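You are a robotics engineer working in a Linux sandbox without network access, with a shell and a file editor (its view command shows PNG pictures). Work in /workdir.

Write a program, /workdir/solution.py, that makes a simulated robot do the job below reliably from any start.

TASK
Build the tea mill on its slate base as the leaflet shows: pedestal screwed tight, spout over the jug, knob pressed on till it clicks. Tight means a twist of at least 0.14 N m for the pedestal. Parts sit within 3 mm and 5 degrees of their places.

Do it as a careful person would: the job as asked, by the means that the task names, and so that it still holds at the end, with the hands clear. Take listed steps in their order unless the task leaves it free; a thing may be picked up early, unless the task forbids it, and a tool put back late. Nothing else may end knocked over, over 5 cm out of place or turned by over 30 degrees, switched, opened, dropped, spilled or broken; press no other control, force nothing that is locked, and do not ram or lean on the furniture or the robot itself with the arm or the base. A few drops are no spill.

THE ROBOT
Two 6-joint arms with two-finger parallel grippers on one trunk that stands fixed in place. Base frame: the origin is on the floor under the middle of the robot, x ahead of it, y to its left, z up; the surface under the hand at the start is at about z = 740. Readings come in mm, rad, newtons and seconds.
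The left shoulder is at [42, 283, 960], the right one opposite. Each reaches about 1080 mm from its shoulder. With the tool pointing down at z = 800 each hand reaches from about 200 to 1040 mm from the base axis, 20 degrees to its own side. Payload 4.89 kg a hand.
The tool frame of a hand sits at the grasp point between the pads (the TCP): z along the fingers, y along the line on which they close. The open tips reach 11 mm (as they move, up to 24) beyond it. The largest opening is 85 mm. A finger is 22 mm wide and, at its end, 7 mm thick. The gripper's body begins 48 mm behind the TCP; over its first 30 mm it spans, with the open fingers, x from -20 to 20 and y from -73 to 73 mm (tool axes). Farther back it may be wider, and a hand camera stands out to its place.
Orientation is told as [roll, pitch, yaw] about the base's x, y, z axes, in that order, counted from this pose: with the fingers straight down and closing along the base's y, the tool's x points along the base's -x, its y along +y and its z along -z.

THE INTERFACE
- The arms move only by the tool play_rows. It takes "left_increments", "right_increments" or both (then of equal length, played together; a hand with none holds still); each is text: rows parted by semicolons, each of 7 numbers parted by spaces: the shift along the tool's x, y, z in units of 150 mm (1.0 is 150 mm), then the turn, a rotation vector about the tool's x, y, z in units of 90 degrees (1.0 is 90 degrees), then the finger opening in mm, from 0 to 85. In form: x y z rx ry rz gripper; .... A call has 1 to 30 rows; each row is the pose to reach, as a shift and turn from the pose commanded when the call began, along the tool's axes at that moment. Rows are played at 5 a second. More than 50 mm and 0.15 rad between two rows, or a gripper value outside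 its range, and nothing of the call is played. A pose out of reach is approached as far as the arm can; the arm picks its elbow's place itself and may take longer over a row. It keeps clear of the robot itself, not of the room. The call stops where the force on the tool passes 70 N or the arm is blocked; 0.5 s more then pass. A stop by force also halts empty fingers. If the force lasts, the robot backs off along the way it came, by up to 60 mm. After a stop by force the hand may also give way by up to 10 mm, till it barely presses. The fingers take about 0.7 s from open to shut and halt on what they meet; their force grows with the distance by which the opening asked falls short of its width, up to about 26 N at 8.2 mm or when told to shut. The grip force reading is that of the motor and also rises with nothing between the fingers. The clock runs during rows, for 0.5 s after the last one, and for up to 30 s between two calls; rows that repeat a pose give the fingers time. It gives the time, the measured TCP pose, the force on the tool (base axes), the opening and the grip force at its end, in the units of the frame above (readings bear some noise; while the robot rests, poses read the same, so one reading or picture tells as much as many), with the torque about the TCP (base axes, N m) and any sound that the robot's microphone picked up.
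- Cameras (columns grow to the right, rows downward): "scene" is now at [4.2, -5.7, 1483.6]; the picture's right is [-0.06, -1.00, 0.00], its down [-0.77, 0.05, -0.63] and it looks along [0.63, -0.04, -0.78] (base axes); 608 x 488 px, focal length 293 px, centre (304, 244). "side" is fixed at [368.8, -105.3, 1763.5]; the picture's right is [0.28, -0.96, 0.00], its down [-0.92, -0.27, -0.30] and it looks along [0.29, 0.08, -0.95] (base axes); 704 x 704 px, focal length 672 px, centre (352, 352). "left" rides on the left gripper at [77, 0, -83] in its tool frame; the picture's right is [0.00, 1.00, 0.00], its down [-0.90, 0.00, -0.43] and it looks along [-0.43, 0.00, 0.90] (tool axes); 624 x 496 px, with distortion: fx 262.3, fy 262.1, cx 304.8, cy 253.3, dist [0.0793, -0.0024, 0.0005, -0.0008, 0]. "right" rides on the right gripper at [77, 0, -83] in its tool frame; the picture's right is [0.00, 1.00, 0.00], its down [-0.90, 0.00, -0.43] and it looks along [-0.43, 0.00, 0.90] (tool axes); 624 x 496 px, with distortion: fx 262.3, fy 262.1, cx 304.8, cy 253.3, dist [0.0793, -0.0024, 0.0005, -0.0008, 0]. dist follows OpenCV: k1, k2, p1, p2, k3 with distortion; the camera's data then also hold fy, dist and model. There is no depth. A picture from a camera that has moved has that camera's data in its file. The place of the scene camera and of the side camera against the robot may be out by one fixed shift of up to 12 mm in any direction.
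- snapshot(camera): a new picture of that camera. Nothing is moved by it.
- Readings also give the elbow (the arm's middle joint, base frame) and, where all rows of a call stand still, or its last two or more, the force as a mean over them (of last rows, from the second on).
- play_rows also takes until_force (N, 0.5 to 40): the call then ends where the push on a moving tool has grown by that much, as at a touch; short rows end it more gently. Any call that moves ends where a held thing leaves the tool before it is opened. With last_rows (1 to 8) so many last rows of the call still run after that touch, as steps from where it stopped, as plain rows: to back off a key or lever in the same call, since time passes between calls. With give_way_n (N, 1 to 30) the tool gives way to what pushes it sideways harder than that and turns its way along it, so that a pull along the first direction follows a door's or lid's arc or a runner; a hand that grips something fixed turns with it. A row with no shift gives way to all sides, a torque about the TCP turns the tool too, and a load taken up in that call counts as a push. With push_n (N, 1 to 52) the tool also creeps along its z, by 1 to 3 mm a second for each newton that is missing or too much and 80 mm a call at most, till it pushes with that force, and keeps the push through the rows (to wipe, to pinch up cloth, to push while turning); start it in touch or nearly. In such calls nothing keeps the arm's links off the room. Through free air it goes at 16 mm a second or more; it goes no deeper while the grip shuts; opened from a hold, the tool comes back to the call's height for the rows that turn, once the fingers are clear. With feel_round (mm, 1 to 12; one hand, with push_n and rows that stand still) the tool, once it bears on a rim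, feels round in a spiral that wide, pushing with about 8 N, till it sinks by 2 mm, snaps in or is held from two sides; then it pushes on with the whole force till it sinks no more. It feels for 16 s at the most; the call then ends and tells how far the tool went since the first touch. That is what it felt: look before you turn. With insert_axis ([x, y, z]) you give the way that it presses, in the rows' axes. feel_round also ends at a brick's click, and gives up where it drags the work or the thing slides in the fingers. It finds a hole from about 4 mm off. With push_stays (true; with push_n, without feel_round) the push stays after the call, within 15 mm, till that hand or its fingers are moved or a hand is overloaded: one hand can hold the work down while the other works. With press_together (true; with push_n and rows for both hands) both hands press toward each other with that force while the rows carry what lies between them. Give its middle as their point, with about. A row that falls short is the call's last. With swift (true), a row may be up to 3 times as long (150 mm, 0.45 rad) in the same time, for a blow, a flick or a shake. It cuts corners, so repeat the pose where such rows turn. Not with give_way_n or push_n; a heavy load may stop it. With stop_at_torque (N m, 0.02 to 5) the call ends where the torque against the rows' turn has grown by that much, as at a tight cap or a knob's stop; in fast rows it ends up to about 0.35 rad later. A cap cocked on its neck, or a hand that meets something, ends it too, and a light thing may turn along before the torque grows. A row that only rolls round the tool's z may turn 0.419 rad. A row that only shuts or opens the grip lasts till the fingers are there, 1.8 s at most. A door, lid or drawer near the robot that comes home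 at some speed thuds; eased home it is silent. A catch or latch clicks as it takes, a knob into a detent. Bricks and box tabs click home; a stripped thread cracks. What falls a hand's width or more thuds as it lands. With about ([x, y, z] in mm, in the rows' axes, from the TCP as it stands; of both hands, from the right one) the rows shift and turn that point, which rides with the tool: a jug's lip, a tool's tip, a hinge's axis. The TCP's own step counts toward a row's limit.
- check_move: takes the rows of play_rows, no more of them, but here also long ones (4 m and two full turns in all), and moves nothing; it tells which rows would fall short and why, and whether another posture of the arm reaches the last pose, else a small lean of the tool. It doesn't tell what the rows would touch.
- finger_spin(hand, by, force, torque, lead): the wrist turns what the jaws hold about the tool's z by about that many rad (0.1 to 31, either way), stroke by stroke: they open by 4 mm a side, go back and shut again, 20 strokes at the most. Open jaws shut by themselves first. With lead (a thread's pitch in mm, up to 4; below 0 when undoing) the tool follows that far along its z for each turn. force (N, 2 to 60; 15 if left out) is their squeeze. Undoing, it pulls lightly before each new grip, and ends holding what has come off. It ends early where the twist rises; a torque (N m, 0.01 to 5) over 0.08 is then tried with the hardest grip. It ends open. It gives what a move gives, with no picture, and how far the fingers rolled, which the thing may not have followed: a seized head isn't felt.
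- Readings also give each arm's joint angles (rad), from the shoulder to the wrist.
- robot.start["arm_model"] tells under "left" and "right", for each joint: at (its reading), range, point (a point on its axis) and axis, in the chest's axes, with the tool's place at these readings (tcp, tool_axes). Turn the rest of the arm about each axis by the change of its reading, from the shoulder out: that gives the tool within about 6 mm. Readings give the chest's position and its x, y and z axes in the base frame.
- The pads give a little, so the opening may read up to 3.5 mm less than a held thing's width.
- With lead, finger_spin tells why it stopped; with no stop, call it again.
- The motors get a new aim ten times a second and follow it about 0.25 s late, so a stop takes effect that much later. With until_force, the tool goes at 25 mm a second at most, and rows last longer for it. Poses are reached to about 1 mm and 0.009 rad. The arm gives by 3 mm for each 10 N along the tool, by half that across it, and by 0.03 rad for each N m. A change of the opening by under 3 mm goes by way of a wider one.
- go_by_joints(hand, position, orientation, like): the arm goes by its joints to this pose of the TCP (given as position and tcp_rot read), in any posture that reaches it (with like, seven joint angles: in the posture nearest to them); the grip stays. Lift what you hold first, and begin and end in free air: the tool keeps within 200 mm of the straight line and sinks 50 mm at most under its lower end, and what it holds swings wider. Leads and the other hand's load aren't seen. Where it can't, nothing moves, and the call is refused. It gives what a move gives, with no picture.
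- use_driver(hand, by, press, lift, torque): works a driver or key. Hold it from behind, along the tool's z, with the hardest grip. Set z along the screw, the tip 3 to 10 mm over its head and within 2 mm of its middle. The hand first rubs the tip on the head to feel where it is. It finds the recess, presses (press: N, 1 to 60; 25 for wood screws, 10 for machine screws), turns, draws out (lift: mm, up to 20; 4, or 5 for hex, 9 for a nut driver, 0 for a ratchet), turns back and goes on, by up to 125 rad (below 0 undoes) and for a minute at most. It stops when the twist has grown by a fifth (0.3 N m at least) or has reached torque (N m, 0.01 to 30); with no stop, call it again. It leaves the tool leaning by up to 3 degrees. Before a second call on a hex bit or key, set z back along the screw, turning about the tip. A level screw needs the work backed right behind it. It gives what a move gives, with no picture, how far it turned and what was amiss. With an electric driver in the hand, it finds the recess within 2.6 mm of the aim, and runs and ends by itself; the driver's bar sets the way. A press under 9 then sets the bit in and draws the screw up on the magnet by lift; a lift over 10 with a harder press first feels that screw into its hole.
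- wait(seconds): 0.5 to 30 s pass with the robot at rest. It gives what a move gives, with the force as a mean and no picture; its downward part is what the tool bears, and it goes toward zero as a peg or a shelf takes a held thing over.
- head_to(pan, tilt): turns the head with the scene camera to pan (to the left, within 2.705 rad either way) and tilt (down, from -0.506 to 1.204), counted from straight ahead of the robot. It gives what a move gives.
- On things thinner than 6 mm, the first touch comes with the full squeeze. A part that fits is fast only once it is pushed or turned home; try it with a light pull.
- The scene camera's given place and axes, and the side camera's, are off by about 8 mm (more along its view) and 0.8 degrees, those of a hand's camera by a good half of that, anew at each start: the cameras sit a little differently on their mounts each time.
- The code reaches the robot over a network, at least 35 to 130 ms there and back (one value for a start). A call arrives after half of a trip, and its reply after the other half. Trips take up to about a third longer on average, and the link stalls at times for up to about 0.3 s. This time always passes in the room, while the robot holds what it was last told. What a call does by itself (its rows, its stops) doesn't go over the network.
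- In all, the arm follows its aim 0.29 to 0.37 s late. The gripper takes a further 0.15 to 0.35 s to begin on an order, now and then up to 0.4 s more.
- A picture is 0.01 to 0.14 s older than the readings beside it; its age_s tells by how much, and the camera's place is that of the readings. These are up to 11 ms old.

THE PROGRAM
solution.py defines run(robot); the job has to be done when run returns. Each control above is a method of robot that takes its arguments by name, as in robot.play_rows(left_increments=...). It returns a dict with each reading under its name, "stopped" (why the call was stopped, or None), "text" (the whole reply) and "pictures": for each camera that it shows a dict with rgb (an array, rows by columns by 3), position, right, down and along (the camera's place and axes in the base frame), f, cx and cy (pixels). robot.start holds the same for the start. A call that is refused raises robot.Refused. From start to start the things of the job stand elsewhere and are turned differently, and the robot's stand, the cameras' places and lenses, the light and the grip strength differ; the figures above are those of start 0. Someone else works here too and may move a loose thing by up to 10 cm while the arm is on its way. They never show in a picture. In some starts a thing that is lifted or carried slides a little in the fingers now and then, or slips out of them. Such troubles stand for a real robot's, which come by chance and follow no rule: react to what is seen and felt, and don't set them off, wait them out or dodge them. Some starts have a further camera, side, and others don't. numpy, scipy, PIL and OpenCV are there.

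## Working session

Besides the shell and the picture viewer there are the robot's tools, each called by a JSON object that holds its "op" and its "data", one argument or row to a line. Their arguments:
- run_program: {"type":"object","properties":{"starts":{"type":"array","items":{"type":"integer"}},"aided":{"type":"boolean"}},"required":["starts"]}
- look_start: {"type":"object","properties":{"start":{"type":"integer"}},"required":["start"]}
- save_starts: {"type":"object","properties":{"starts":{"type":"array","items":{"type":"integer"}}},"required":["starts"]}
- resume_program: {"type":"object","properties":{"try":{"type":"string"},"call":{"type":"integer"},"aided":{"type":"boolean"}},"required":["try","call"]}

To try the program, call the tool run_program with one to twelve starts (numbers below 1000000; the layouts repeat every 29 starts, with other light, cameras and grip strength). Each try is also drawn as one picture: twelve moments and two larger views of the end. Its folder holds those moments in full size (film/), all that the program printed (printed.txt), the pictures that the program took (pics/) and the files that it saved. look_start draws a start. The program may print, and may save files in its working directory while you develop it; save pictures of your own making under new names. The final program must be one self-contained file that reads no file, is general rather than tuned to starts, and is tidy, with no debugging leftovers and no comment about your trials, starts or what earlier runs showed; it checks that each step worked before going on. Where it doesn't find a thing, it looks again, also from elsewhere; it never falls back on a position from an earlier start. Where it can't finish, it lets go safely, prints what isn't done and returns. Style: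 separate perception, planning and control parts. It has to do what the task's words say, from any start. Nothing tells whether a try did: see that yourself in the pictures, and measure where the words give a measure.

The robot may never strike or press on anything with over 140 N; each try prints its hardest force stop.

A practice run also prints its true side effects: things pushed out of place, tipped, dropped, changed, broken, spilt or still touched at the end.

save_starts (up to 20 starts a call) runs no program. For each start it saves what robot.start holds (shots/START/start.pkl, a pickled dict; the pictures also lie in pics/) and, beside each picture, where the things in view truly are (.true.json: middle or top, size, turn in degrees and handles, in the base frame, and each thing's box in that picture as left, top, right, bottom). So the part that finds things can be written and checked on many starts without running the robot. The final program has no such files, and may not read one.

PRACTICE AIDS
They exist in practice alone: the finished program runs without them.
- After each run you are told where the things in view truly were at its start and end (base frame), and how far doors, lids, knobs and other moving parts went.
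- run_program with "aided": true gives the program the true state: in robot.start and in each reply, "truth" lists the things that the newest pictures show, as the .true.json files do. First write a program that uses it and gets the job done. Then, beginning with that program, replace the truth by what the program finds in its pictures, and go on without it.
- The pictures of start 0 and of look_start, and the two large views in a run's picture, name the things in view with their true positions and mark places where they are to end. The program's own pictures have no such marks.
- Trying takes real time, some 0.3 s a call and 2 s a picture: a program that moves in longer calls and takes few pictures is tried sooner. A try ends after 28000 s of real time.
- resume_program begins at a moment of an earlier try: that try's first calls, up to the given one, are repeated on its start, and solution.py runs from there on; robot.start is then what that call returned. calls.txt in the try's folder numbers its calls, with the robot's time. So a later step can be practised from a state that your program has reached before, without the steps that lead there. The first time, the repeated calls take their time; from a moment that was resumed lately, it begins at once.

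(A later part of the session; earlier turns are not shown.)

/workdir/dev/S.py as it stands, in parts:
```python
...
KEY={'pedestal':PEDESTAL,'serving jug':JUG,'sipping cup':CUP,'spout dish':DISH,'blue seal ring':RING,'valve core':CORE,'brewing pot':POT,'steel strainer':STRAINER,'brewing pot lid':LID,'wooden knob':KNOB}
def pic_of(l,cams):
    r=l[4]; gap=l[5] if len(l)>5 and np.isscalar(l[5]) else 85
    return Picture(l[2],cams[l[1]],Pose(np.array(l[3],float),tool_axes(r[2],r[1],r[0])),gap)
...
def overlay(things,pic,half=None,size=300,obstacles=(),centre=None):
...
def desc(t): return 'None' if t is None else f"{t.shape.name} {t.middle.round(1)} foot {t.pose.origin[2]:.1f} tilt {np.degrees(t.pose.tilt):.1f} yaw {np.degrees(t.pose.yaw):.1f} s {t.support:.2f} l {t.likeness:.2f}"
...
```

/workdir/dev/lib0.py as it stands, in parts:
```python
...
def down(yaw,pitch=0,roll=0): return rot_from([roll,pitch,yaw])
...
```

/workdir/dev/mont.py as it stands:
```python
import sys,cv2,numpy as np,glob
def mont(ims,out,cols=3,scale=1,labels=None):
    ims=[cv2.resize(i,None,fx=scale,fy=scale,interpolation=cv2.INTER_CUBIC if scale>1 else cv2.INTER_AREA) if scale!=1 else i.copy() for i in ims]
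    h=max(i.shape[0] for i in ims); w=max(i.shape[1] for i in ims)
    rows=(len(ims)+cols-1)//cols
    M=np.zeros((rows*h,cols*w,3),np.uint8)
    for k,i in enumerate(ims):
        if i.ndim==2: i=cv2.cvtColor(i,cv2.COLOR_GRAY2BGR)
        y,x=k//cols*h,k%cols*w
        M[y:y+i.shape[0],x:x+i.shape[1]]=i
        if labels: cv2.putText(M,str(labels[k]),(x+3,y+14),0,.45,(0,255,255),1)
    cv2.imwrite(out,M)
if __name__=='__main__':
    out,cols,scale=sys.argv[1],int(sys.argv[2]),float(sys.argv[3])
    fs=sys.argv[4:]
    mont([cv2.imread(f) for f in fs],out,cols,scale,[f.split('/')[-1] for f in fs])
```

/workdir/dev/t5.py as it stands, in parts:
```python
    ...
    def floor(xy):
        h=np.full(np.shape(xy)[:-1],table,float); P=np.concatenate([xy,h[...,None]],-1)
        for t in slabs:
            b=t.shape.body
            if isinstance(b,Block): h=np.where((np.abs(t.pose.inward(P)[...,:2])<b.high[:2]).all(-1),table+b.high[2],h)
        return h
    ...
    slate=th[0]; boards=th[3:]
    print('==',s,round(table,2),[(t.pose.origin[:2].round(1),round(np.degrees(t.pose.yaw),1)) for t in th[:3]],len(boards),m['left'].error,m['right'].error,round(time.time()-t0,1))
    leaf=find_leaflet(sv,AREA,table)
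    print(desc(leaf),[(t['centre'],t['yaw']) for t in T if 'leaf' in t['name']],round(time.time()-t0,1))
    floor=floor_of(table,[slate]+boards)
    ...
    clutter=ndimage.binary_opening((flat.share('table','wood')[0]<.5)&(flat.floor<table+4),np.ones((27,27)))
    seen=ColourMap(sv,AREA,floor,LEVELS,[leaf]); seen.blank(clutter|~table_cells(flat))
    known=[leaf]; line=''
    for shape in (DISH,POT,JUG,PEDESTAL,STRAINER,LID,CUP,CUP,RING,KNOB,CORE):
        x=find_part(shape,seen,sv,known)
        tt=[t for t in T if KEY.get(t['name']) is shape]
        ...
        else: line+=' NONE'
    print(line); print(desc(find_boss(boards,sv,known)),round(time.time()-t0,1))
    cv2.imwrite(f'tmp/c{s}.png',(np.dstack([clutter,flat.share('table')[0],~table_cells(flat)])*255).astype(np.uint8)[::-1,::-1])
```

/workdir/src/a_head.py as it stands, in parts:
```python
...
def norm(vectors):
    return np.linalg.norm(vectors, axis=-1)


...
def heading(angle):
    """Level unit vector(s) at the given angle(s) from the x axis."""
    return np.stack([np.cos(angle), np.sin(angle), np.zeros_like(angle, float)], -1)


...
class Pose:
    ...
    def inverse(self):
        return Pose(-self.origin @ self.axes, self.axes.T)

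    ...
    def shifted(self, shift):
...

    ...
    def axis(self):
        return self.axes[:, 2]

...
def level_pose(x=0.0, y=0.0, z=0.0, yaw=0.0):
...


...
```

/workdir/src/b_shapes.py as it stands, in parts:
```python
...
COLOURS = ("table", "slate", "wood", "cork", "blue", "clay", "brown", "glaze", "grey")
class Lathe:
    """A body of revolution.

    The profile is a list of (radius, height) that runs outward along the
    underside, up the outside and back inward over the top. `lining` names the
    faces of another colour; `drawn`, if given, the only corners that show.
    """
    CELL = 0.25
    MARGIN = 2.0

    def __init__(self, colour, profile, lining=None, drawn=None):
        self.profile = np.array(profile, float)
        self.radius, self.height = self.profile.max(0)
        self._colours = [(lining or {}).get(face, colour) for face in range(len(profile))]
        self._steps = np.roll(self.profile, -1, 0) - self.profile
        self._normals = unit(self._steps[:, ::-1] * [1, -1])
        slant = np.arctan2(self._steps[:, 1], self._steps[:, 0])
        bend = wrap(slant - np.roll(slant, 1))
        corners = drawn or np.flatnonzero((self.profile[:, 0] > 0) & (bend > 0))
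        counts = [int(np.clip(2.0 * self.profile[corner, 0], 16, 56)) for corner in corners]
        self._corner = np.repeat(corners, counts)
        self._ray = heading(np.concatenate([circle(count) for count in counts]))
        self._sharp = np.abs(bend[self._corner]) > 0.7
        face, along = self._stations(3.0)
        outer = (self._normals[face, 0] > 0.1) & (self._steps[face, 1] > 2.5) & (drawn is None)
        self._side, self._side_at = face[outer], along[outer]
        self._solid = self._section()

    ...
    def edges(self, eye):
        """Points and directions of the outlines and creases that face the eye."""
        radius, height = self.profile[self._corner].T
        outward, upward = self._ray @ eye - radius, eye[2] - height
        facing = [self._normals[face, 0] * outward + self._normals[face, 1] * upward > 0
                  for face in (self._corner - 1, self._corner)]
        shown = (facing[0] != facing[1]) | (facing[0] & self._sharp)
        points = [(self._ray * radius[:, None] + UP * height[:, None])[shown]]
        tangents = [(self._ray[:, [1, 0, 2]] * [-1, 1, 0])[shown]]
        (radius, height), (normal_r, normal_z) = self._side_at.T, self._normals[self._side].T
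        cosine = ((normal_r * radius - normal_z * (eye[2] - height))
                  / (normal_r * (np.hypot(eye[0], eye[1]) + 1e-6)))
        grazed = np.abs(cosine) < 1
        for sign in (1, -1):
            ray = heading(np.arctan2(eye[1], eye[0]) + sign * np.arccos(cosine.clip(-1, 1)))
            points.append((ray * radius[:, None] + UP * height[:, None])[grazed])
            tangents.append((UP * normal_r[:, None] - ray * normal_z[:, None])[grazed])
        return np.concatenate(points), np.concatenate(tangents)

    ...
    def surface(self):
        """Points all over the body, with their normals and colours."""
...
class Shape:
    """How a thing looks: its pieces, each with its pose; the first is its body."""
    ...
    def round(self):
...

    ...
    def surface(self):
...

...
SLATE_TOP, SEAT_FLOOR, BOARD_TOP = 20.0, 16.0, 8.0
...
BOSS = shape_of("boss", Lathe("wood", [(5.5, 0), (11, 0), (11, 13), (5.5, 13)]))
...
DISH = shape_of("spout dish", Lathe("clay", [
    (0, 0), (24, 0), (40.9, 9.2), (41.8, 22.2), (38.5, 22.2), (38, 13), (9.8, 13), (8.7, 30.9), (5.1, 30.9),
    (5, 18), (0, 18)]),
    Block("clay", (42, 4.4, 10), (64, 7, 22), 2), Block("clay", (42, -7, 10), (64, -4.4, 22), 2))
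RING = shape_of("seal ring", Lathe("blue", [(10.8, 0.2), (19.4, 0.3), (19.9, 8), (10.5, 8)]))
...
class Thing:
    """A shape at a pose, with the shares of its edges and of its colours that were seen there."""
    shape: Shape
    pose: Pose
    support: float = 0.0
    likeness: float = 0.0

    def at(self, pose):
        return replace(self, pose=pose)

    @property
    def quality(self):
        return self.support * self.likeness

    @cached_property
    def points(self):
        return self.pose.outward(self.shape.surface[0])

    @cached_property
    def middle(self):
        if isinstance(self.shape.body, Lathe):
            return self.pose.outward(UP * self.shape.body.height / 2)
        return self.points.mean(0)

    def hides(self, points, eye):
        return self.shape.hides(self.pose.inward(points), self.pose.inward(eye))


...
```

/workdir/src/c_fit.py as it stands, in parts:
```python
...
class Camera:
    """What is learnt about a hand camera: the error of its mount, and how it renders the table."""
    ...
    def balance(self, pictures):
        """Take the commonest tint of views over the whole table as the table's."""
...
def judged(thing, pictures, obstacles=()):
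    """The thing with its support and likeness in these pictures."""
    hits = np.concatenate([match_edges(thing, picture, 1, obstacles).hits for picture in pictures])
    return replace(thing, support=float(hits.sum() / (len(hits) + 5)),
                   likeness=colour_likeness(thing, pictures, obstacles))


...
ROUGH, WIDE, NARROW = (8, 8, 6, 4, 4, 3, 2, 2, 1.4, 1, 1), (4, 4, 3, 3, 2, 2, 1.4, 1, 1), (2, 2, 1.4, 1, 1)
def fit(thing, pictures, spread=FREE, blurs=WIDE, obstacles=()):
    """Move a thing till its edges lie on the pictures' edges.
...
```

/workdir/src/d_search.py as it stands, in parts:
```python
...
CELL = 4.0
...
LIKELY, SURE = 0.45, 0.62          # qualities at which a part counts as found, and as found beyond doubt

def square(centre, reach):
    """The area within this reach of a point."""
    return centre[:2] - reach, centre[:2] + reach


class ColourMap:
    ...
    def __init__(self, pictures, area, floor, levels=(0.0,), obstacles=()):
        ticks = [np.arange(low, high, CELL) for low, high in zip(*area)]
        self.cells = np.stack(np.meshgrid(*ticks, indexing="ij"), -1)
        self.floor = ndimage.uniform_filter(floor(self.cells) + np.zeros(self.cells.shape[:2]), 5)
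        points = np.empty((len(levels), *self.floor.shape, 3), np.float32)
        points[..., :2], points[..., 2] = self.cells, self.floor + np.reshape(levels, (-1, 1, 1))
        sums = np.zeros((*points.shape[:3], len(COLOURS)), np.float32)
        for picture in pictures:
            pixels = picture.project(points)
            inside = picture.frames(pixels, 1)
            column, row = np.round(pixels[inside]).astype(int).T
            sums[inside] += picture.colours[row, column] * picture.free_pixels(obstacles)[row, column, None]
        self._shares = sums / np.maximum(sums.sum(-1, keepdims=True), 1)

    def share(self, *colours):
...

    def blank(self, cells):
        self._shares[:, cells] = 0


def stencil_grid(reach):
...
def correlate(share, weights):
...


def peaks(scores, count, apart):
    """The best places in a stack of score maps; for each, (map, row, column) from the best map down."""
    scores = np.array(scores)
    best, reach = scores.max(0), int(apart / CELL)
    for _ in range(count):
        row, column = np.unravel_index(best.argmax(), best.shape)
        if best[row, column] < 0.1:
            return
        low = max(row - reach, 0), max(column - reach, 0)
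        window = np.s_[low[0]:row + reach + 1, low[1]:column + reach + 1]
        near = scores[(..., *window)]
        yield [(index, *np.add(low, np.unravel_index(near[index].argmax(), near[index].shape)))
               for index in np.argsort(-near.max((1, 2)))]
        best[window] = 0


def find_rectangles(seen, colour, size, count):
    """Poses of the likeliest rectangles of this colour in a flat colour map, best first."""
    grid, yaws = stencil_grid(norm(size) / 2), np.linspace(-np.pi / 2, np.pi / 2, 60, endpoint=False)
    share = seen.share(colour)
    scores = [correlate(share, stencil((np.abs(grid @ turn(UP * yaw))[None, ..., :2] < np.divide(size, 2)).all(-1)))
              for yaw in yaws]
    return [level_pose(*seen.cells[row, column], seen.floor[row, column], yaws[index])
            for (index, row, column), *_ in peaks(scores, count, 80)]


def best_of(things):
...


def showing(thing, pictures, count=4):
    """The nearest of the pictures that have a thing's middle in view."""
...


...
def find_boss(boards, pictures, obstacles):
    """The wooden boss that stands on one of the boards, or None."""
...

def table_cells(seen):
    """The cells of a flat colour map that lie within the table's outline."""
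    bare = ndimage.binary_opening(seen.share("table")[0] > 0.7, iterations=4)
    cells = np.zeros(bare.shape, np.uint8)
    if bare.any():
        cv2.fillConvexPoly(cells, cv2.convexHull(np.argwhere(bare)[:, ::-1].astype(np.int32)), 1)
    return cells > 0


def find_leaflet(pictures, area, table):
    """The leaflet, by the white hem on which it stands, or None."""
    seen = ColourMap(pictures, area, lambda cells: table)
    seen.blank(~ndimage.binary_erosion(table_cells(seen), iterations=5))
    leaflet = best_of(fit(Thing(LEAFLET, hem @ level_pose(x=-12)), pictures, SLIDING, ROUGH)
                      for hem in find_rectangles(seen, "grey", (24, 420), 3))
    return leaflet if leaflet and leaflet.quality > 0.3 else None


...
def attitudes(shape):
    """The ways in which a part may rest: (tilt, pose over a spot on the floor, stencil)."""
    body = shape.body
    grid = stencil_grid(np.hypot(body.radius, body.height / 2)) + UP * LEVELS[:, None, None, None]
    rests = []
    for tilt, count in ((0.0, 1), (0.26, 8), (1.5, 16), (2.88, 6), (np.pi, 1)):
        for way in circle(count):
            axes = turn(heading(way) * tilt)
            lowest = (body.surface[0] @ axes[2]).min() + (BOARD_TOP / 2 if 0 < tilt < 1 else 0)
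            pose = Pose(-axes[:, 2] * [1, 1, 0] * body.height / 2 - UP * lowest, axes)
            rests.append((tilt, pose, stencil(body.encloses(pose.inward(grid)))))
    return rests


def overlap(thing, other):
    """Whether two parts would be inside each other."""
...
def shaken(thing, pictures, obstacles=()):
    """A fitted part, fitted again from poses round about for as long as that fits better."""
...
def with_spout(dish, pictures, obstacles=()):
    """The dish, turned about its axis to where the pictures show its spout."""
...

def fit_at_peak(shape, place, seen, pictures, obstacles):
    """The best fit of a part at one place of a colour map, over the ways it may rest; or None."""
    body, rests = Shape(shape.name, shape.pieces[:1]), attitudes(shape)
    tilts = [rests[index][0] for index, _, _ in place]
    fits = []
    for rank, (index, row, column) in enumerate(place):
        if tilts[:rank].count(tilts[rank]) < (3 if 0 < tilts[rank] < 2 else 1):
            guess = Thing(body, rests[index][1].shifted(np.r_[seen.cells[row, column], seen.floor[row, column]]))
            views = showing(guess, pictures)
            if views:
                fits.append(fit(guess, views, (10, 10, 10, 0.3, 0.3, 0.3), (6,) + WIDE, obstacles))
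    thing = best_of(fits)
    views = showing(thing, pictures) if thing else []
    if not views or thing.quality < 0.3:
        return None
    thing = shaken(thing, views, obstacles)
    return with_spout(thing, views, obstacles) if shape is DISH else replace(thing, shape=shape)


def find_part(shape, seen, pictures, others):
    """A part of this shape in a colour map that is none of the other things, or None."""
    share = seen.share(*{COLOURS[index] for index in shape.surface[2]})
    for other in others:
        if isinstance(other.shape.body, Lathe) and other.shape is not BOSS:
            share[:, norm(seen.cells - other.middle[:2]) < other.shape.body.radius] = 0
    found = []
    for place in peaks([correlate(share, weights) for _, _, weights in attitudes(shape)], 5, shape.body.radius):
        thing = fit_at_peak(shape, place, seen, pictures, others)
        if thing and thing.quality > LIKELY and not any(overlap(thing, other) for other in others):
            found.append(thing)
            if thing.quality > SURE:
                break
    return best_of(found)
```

View /workdir/tmp/a.png

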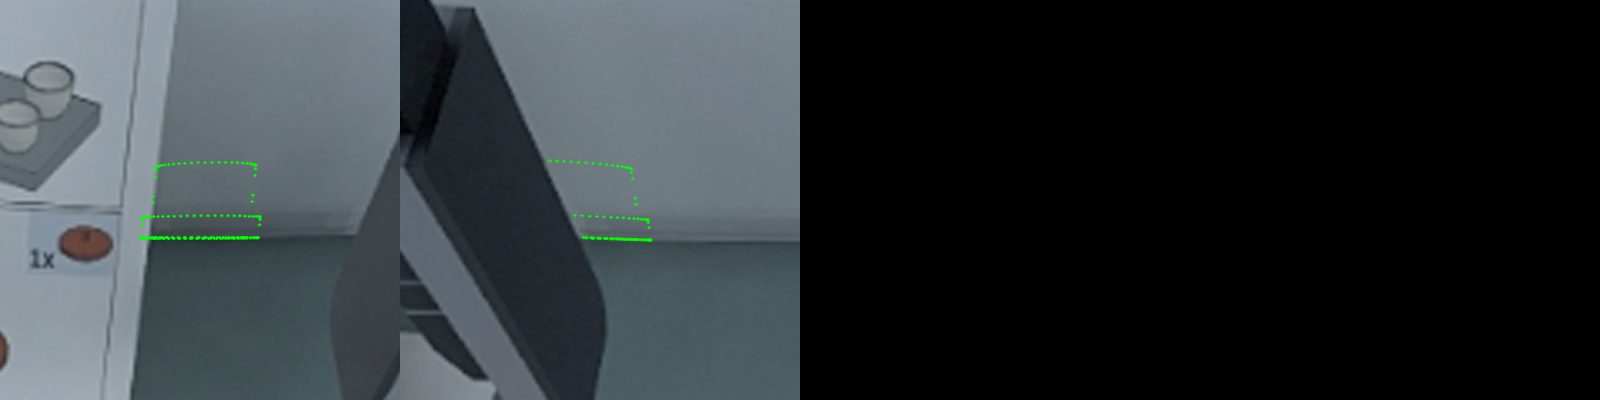

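```bash
cd /workdir; python3 - <<'E'
s=open('src/b_shapes.py').read()
s=s.replace('''    faces of another colour; `drawn`, if given, the only corners that show.
''','''    faces of another colour. Its outward corners show as edges, and so do the
    inward ones named in `creases`; or, if given, only those named in `drawn`.
''')
s=s.replace("lining=None, drawn=None):","lining=None, creases=(), drawn=None):")
s=s.replace("corners = drawn or np.flatnonzero((self.profile[:, 0] > 0) & (bend > 0))","corners = drawn or (*np.flatnonzero((self.profile[:, 0] > 0) & (bend > 0)), *creases)")
s=s.replace("        self._sharp = np.abs(bend[self._corner]) > 0.7\n","        self._sharp, self._outward = np.abs(bend[self._corner]) > 0.7, bend[self._corner] > 0\n")
s=s.replace("shown = (facing[0] != facing[1]) | (facing[0] & self._sharp)","shown = np.where(facing[0] == facing[1], facing[0] & self._sharp, self._outward)")
s=s.replace("(5, 18), (0, 18)]),\n","(5, 18), (0, 18)], creases=(5, 6)),\n")
open('src/b_shapes.py','w').write(s)

s=open('src/d_search.py').read()
s=s.replace('''        self._shares = sums / np.maximum(sums.sum(-1, keepdims=True), 1)
''','''        self._shares = sums / np.maximum(sums.sum(-1, keepdims=True), 1)
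''')
s=s.replace('''
    def blank(self, cells):
        self._shares[:, cells] = 0
''','')
s=s.replace('''def peaks(scores, count, apart):
    """The best places in a stack of score maps; for each, (map, row, column) from the best map down."""
    scores = np.array(scores)
''','''def peaks(scores, count, apart, allowed=True):
    """The best places in a stack of score maps; for each, (map, row, column) from the best map down."""
    scores = np.array(scores) * allowed
''')
s=s.replace("def find_rectangles(seen, colour, size, count):","def find_rectangles(seen, colour, size, count, allowed=True):")
s=s.replace("peaks(scores, count, 80)]","peaks(scores, count, 80, allowed)]")
s=s.replace('''def table_cells(seen):
    """The cells of a flat colour map that lie within the table's outline."""''','''def table_cells(seen):
    """The cells of a flat colour map that lie well within the table's outline."""''')
s=s.replace("    return cells > 0\n","    return ndimage.binary_erosion(cells, iterations=6)\n")
s=s.replace("    seen.blank(~ndimage.binary_erosion(table_cells(seen), iterations=5))\n","")
s=s.replace('find_rectangles(seen, "grey", (24, 420), 3))','find_rectangles(seen, "grey", (24, 420), 3, table_cells(seen)))')
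a=s.index('def fit_at_peak(')
s=s[:a]+'''def fit_at_peak(shape, place, seen, pictures, obstacles):
    """The best fit of a part at one place of a colour map, over the ways it may rest; or None."""
    body, rests = Shape(shape.name, shape.pieces[:1]), attitudes(shape)
    fits = []
    for tilt, _, tries in RESTS:
        for index, row, column in [rest for rest in place if rests[rest[0]][0] == tilt][:tries]:
            spot = np.r_[seen.cells[row, column], seen.floor[row, column]]
            guess = Thing(body, rests[index][1].shifted(spot))
            views = showing(guess, pictures)
            if len(views) > 1:
                thing = fit(guess, views, (10, 10, 10, 0.3, 0.3, 0.3), (6,) + WIDE, obstacles)
                if abs(thing.points[:, 2].min() - spot[2]) < BOARD_TOP + 2:
                    fits.append(thing)
        if fits and best_of(fits).quality > SURE + 0.1:
            break
    thing = max(fits, key=lambda thing: (thing.support - 0.3) * thing.edges * thing.likeness, default=None)
    views = showing(thing, pictures) if thing else []
    if not views or thing.quality < 0.3:
        return None
    thing = shaken(thing, views, obstacles)
    return with_spout(thing, views, obstacles) if shape is DISH else replace(thing, shape=shape)


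def find_part(shape, seen, allowed, pictures, others):
    """A part of this shape at the allowed cells of a colour map that is none of the others; or None."""
    share = seen.share(*{COLOURS[index] for index in shape.surface[2]})
    for other in others:
        if isinstance(other.shape.body, Lathe) and other.shape is not BOSS:
            allowed = allowed & (norm(seen.cells - other.middle[:2]) > other.shape.body.radius + CELL)
    scores = [correlate(share, weights) for _, _, weights in attitudes(shape)]
    found = []
    for place in peaks(scores, 5, shape.body.radius, allowed):
        thing = fit_at_peak(shape, place, seen, pictures, others)
        if thing and thing.quality > LIKELY and not any(overlap(thing, other) for other in others):
            found.append(thing)
            if thing.quality > SURE:
                break
    return best_of(found)


'''
s=s.replace("    for tilt, count in ((0.0, 1), (0.26, 8), (1.5, 16), (2.88, 6), (np.pi, 1)):","    for tilt, count, _ in RESTS:")
s=s.replace("\n\n\ndef square(","""

# A part may stand, lean on a board's edge, lie or be upside down:
# (tilt, directions searched, directions fitted).
RESTS = ((0.0, 1, 1), (0.28, 8, 8), (1.5, 16, 4), (2.88, 6, 2), (np.pi, 1, 1))


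def square(""")
open('src/d_search.py','w').write(s)

s=open('src/b_shapes.py').read()
s=s.replace('''    """A shape at a pose, with the shares of its edges and of its colours that were seen there."""
    shape: Shape
    pose: Pose
''','''    """A shape at a pose, and how the pictures bore that out.

    Of its `edges` (points in view) the share `support` was seen, and of its
    surface the share `likeness` had the right colour.
    """
    shape: Shape
    pose: Pose
    edges: int = 0
''')
open('src/b_shapes.py','w').write(s)
s=open('src/c_fit.py').read()
s=s.replace("return replace(thing, support=","return replace(thing, edges=len(hits), support=")
open('src/c_fit.py','w').write(s)
s=open('dev/t5.py').read()
s=s.replace("seen.blank(clutter|~table_cells(flat))","allowed=table_cells(flat)&~clutter").replace("find_part(shape,seen,sv","find_part(shape,seen,allowed,sv")
s=s.replace("    print('==',s,round(table,2),","    if 0: print('==',s,round(table,2),").replace("    print(desc(leaf),","    if 0: print(desc(leaf),").replace("print(line); print(desc(find_boss(boards,sv,known)),round(time.time()-t0,1))","print(s,line,round(time.time()-t0,1))")
open('dev/t5.py','w').write(s)
E
export OMP_NUM_THREADS=1; python3 dev/t5.py 31 36 40 42 43 & python3 dev/t5.py 47 50 51 52 53 > tmp/o2; wait; cat tmp/o2
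```

```text
31  dish [0.4 t20/20 y-79/-78 0.77 0.95] pot [0.6 t0/0 0.87 0.85] jug [1.2 t0/0 0.90 0.95] stal [0.8 t13/13 0.83 0.91] iner [0.6 t1/0 0.86 0.80] lid [2.5 t167/14 0.64 0.98] cup [0.6 t1/0 0.89 0.95] cup [0.9 t2/0 0.88 0.91] ring [0.4 t1/0 0.93 0.99] knob [1.2 t0/0 0.90 0.75] core [0.5 t1/0 0.88 0.91] 76.4
36  dish [0.7 t1/0 y168/168 0.75 0.97] pot [0.6 t0/0 0.84 0.79] jug [0.6 t89/89 0.71 0.79] stal [1.0 t0/0 0.84 0.91] iner [0.6 t1/0 0.81 0.81] lid [0.8 t1/0 0.82 0.98] cup [0.4 t0/0 0.89 0.91] cup [0.4 t1/0 0.85 0.91] ring [0.9 t1/0 0.93 0.99] knob [0.9 t1/0 0.90 0.68] core [0.9 t4/0 0.77 0.97] 87.8
40  dish [1.0 t0/0 y-89/-91 0.71 0.96] pot [0.4 t0/0 0.90 0.81] jug [1.1 t88/89 0.67 0.86] stal [0.8 t0/0 0.86 0.93] iner [1.1 t1/0 0.76 0.76] lid [0.3 t1/0 0.85 0.97] cup [0.5 t0/0 0.84 0.92] cup [0.9 t2/0 0.82 0.93] ring [0.1 t1/0 0.79 0.96] knob [1.0 t0/0 0.86 0.73] core [0.4 t3/0 0.83 0.96] 84.3
42  dish [0.7 t14/14 y-80/-80 0.76 0.95] pot [0.5 t0/0 0.88 0.89] jug [0.4 t0/0 0.95 0.93] stal [0.5 t0/0 0.84 0.94] iner [0.4 t1/0 0.84 0.78] lid [1.1 t22/23 0.87 0.95] cup [1.0 t1/0 0.92 0.94] cup [1.3 t81/81 0.92 0.83] ring [0.5 t1/0 0.92 1.00] knob [1.4 t1/0 0.90 0.80] core [0.8 t1/0 0.88 0.97] 71.8
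43  dish [0.7 t17/18 y-19/-20 0.75 0.95] pot [0.5 t0/0 0.88 0.83] jug [0.8 t0/0 0.96 0.92] stal [0.7 t0/0 0.83 0.94] iner [1.0 t1/0 0.85 0.77] lid [0.5 t1/0 0.83 0.98] cup [0.8 t81/81 0.84 0.90] cup [0.5 t82/81 0.73 0.90] ring [0.4 t4/0 0.75 0.95] knob [0.5 t1/0 0.92 0.77] core [0.7 t2/0 0.82 0.78] 89.2
47  dish [1.1 t16/17 y-37/-35 0.76 0.90] pot [0.7 t0/0 0.88 0.86] jug [1.2 t89/89 0.76 0.78] stal [0.6 t14/15 0.83 0.96] iner [0.7 t1/0 0.84 0.80] lid [1.0 t17/17 0.88 0.97] cup [1.2 t1/0 0.90 0.92] cup [1.3 t2/0 0.84 0.90] ring [0.1 t2/0 0.93 1.00] knob [1.2 t1/0 0.91 0.75] core [0.5 t1/0 0.86 0.96] 73.4
50  dish [0.9 t1/0 y180/179 0.76 0.97] pot [0.6 t0/0 0.87 0.81] jug [0.2 t0/0 0.94 0.91] stal [1.3 t0/0 0.83 0.91] iner [0.3 t2/0 0.79 0.76] lid [0.9 t1/0 0.86 0.98] cup [0.8 t1/0 0.88 0.94] cup [1.2 t1/0 0.91 0.92] ring [0.7 t22/22 0.83 0.99] knob [1.8 t1/0 0.90 0.69] core [0.5 t0/0 0.86 0.79] 81.2
51  dish [0.8 t0/0 y-138/-140 0.75 0.96] pot [1.1 t0/0 0.89 0.87] jug [0.6 t15/15 0.83 0.93] stal [1.4 t14/14 0.87 0.93] iner [1.3 t20/18 0.76 0.73] lid [0.2 t0/0 0.78 0.96] cup [0.6 t2/0 0.80 0.91] cup [0.6 t1/0 0.78 0.93] ring [0.5 t0/0 0.93 0.99] knob [0.8 t1/0 0.88 0.71] core [0.8 t2/0 0.83 0.95] 104.9
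52  dish [1.1 t14/14 y-155/-153 0.75 0.93] pot [1.0 t0/0 0.88 0.82] jug [0.9 t0/0 0.90 0.95] stal [1.1 t1/0 0.82 0.90] iner [1.2 t1/0 0.76 0.77] lid [1.0 t1/0 0.81 0.96] cup [0.9 t1/0 0.92 0.96] cup [0.9 t82/81 0.78 0.92] ring [1.2 t1/0 0.91 1.00] knob [1.4 t1/0 0.90 0.77] core [0.4 t1/0 0.84 0.81] 91.7
53  dish [0.3 t1/0 y102/102 0.75 0.97] pot [0.5 t9/9 0.84 0.85] jug [1.0 t0/0 0.92 0.92] stal [0.5 t13/13 0.87 0.96] iner [0.9 t1/0 0.79 0.77] lid [0.3 t0/0 0.79 0.97] cup [0.3 t1/0 0.88 0.93] cup [0.5 t1/0 0.89 0.92] ring [0.5 t2/0 0.78 0.95] knob [1.1 t0/0 0.91 0.75] core [0.3 t0/0 0.87 0.88] 70.9
```

```bash
cd /workdir; sed -i 's/key=lambda thing: (thing.support - 0.3) \* thing.edges \* thing.likeness/key=lambda thing: thing.quality * thing.edges ** 0.2/' src/d_search.py; cat > dev/t7.py <<'E'
from S import *
m={'left':Camera(),'right':Camera()}
m['right'].error=np.array([-1.56,0,0.32,.006,.003,.003]); m['left'].error=np.array([-2.4,-.65,-2.57,.007,-.001,-.002])
log=pickle.load(open('runs/008_start0/log.pkl','rb'))
for c in m.values(): c.balance([p for p in [pic_of(l,m) for l in log] if p.camera is c]); print(c.table_tint)
ims=[]
for i,l in enumerate(log):
    if not l[0].endswith('before'): continue
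    name=l[0][:-7]; shape=KEY[name]
    P=[pic_of(x,m) for x in log[i-1:i+3]]
    t=min([t for t in l[6] if t['name']==name],key=lambda t:norm(np.array(t['centre'])-l[3])); a=np.radians(t['yaw']); c=np.array(t['centre'])-(11*heading(a) if shape is DISH else 0)
    x=fit(Thing(shape,level_pose(c[0],c[1],t['foot_top_z'][0],a)),P[:2],SLIDING)
    h=P[1].tool.inverse()@x.pose
    s=f"{shape.name:10s} q{x.support:.2f} {x.likeness:.2f} held {h.origin.round(2)}"
    for p in P[2:]:
        for sp in ((3,3,3,.1,.1,.1),(3,3,.01,.001,.001,.1)):
            f=fit(x.at(p.tool@h),[p],sp); g=p.tool.inverse()@f.pose
            s+=f" | {(g.origin-h.origin).round(1)} {np.degrees(g.axis[:2]).round(1)} {f.support:.2f}"
        s+=f" {f.likeness:.2f}\n"+' '*48
    ims.append(overlay([f],P[3],size=330))
    print(s.rstrip())
mont(ims,'tmp/a.png',6)
E
python3 dev/t7.py
```

```text
[-0.169 -0.009  4.474]
[-0.153 -0.024  4.381]
pedestal   q0.76 0.94 held [ 1.12 -0.26 64.  ] | [-0.2 -0.2  0.6] [-0.2 -0.1] 0.71 | [ 0.1 -0.3  0. ] [-0. -0.] 0.67 0.95
                                                 | [-0.1 -0.2  0.4] [-0.2 -0.1] 0.70 | [ 0.2 -0.3  0. ] [ 0. -0.] 0.69 0.92
jug        q0.58 0.87 held [ 1.49  3.41 56.5 ] | [ 0.4 -5.8  0.3] [-0.8  5.1] 0.52 | [ 0.1 -2.  -0. ] [-0.1  0. ] 0.37 0.92
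                                                 | [ 0.2 -5.   0.2] [-0.6  2.8] 0.61 | [ 0.2 -3.1 -0. ] [-0.1  0. ] 0.48 0.75
cup        q0.89 0.90 held [ 0.09  0.14 43.8 ] | [ 0.  -0.9  0.3] [-1.   0.6] 0.77 | [ 0.2 -0.4 -0. ] [-0.9 -0.2] 0.74 0.92
                                                 | [ 0.2 -0.5 -0. ] [-1.1 -0. ] 0.81 | [ 0.1 -0.4  0. ] [-0.9 -0.2] 0.80 0.85
cup        q0.86 0.91 held [ 1.01 -0.95 44.39] | [-0.2  0.3 -0.2] [-0.4  0.3] 0.77 | [-0.4  0.3  0. ] [-0.1  0.2] 0.76 0.92
                                                 | [-0.3  0.5  0.1] [-0.2 -0. ] 0.77 | [-0.3  0.3  0. ] [-0.1  0.2] 0.78 0.82
spout dish q0.74 0.90 held [-0.73 -0.59 39.1 ] | [-0.1  0.2  0.1] [-0.4 -0.1] 0.76 | [-0.   0.2 -0. ] [-0.2 -0.1] 0.75 0.90
                                                 | [0.3 0.2 0.2] [-1.1 -0.1] 0.76 | [ 0.   0.2 -0. ] [-0.2 -0.1] 0.67 0.86
seal ring  q0.80 0.99 held [-0.13 -0.41 23.3 ] | [-1.6  0.2 -0.8] [ 0.4 -0.2] 0.64 | [-2.1  0.2 -0. ] [ 0. -0.] 0.62 0.99
                                                 | [-1.1  0.2 -1.7] [-0.1 -0. ] 0.64 | [-2.4  0.2 -0. ] [ 0. -0.] 0.55 0.98
valve core q0.73 0.95 held [ 0.22  0.01 37.6 ] | [-0.8 -0.2  0.6] [ 0.5 -1. ] 0.55 | [-0.3 -0.4  0. ] [ 0.  -0.1] 0.55 0.95
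                                                 | [-0.6 -0.3  0.2] [0.9 0.8] 0.62 | [-0.2 -0.3  0. ] [ 0.  -0.1] 0.58 0.89
pot        q0.83 0.79 held [ 0.53 -1.68 54.1 ] | [1.8 1.5 2. ] [-2.1 -2.5] 0.49 | [2.3 0.9 0. ] [ 0. -0.] 0.51 0.84
                                                 | [1.9 1.6 1.9] [-2.2 -2.7] 0.47 | [2.6 0.5 0. ] [ 0. -0.] 0.46 0.84
strainer   q0.78 0.85 held [-0.18 -0.58 39.1 ] | [-0.5  0.3  1. ] [0.3 0.1] 0.73 | [0.2 0.2 0. ] [0.1 0.3] 0.66 0.77
                                                 | [-0.5  0.2  0.9] [0.3 0.1] 0.75 | [0.2 0.  0. ] [0.1 0.3] 0.67 0.77
lid        q0.76 0.96 held [ 0.72 -0.84 24.3 ] | [-0.6  0.4  1.1] [-0.3  0.7] 0.71 | [-0.   0.4  0. ] [0.2 0.7] 0.53 0.95
                                                 | [-0.4  0.5  0.9] [-0.4  0.3] 0.71 | [-0.   0.4  0. ] [0.2 0.7] 0.55 0.94
knob       q0.83 0.88 held [-0.69  0.03 29.3 ] | [ 0.  -0.4  0. ] [0.4 0.1] 0.73 | [ 0.1 -0.4 -0. ] [0.1 0.1] 0.73 0.83
                                                 | [ 0.  -0.5  0.3] [0.2 0.2] 0.72 | [ 0.2 -0.5 -0. ] [0.1 0.1] 0.72 0.75
```

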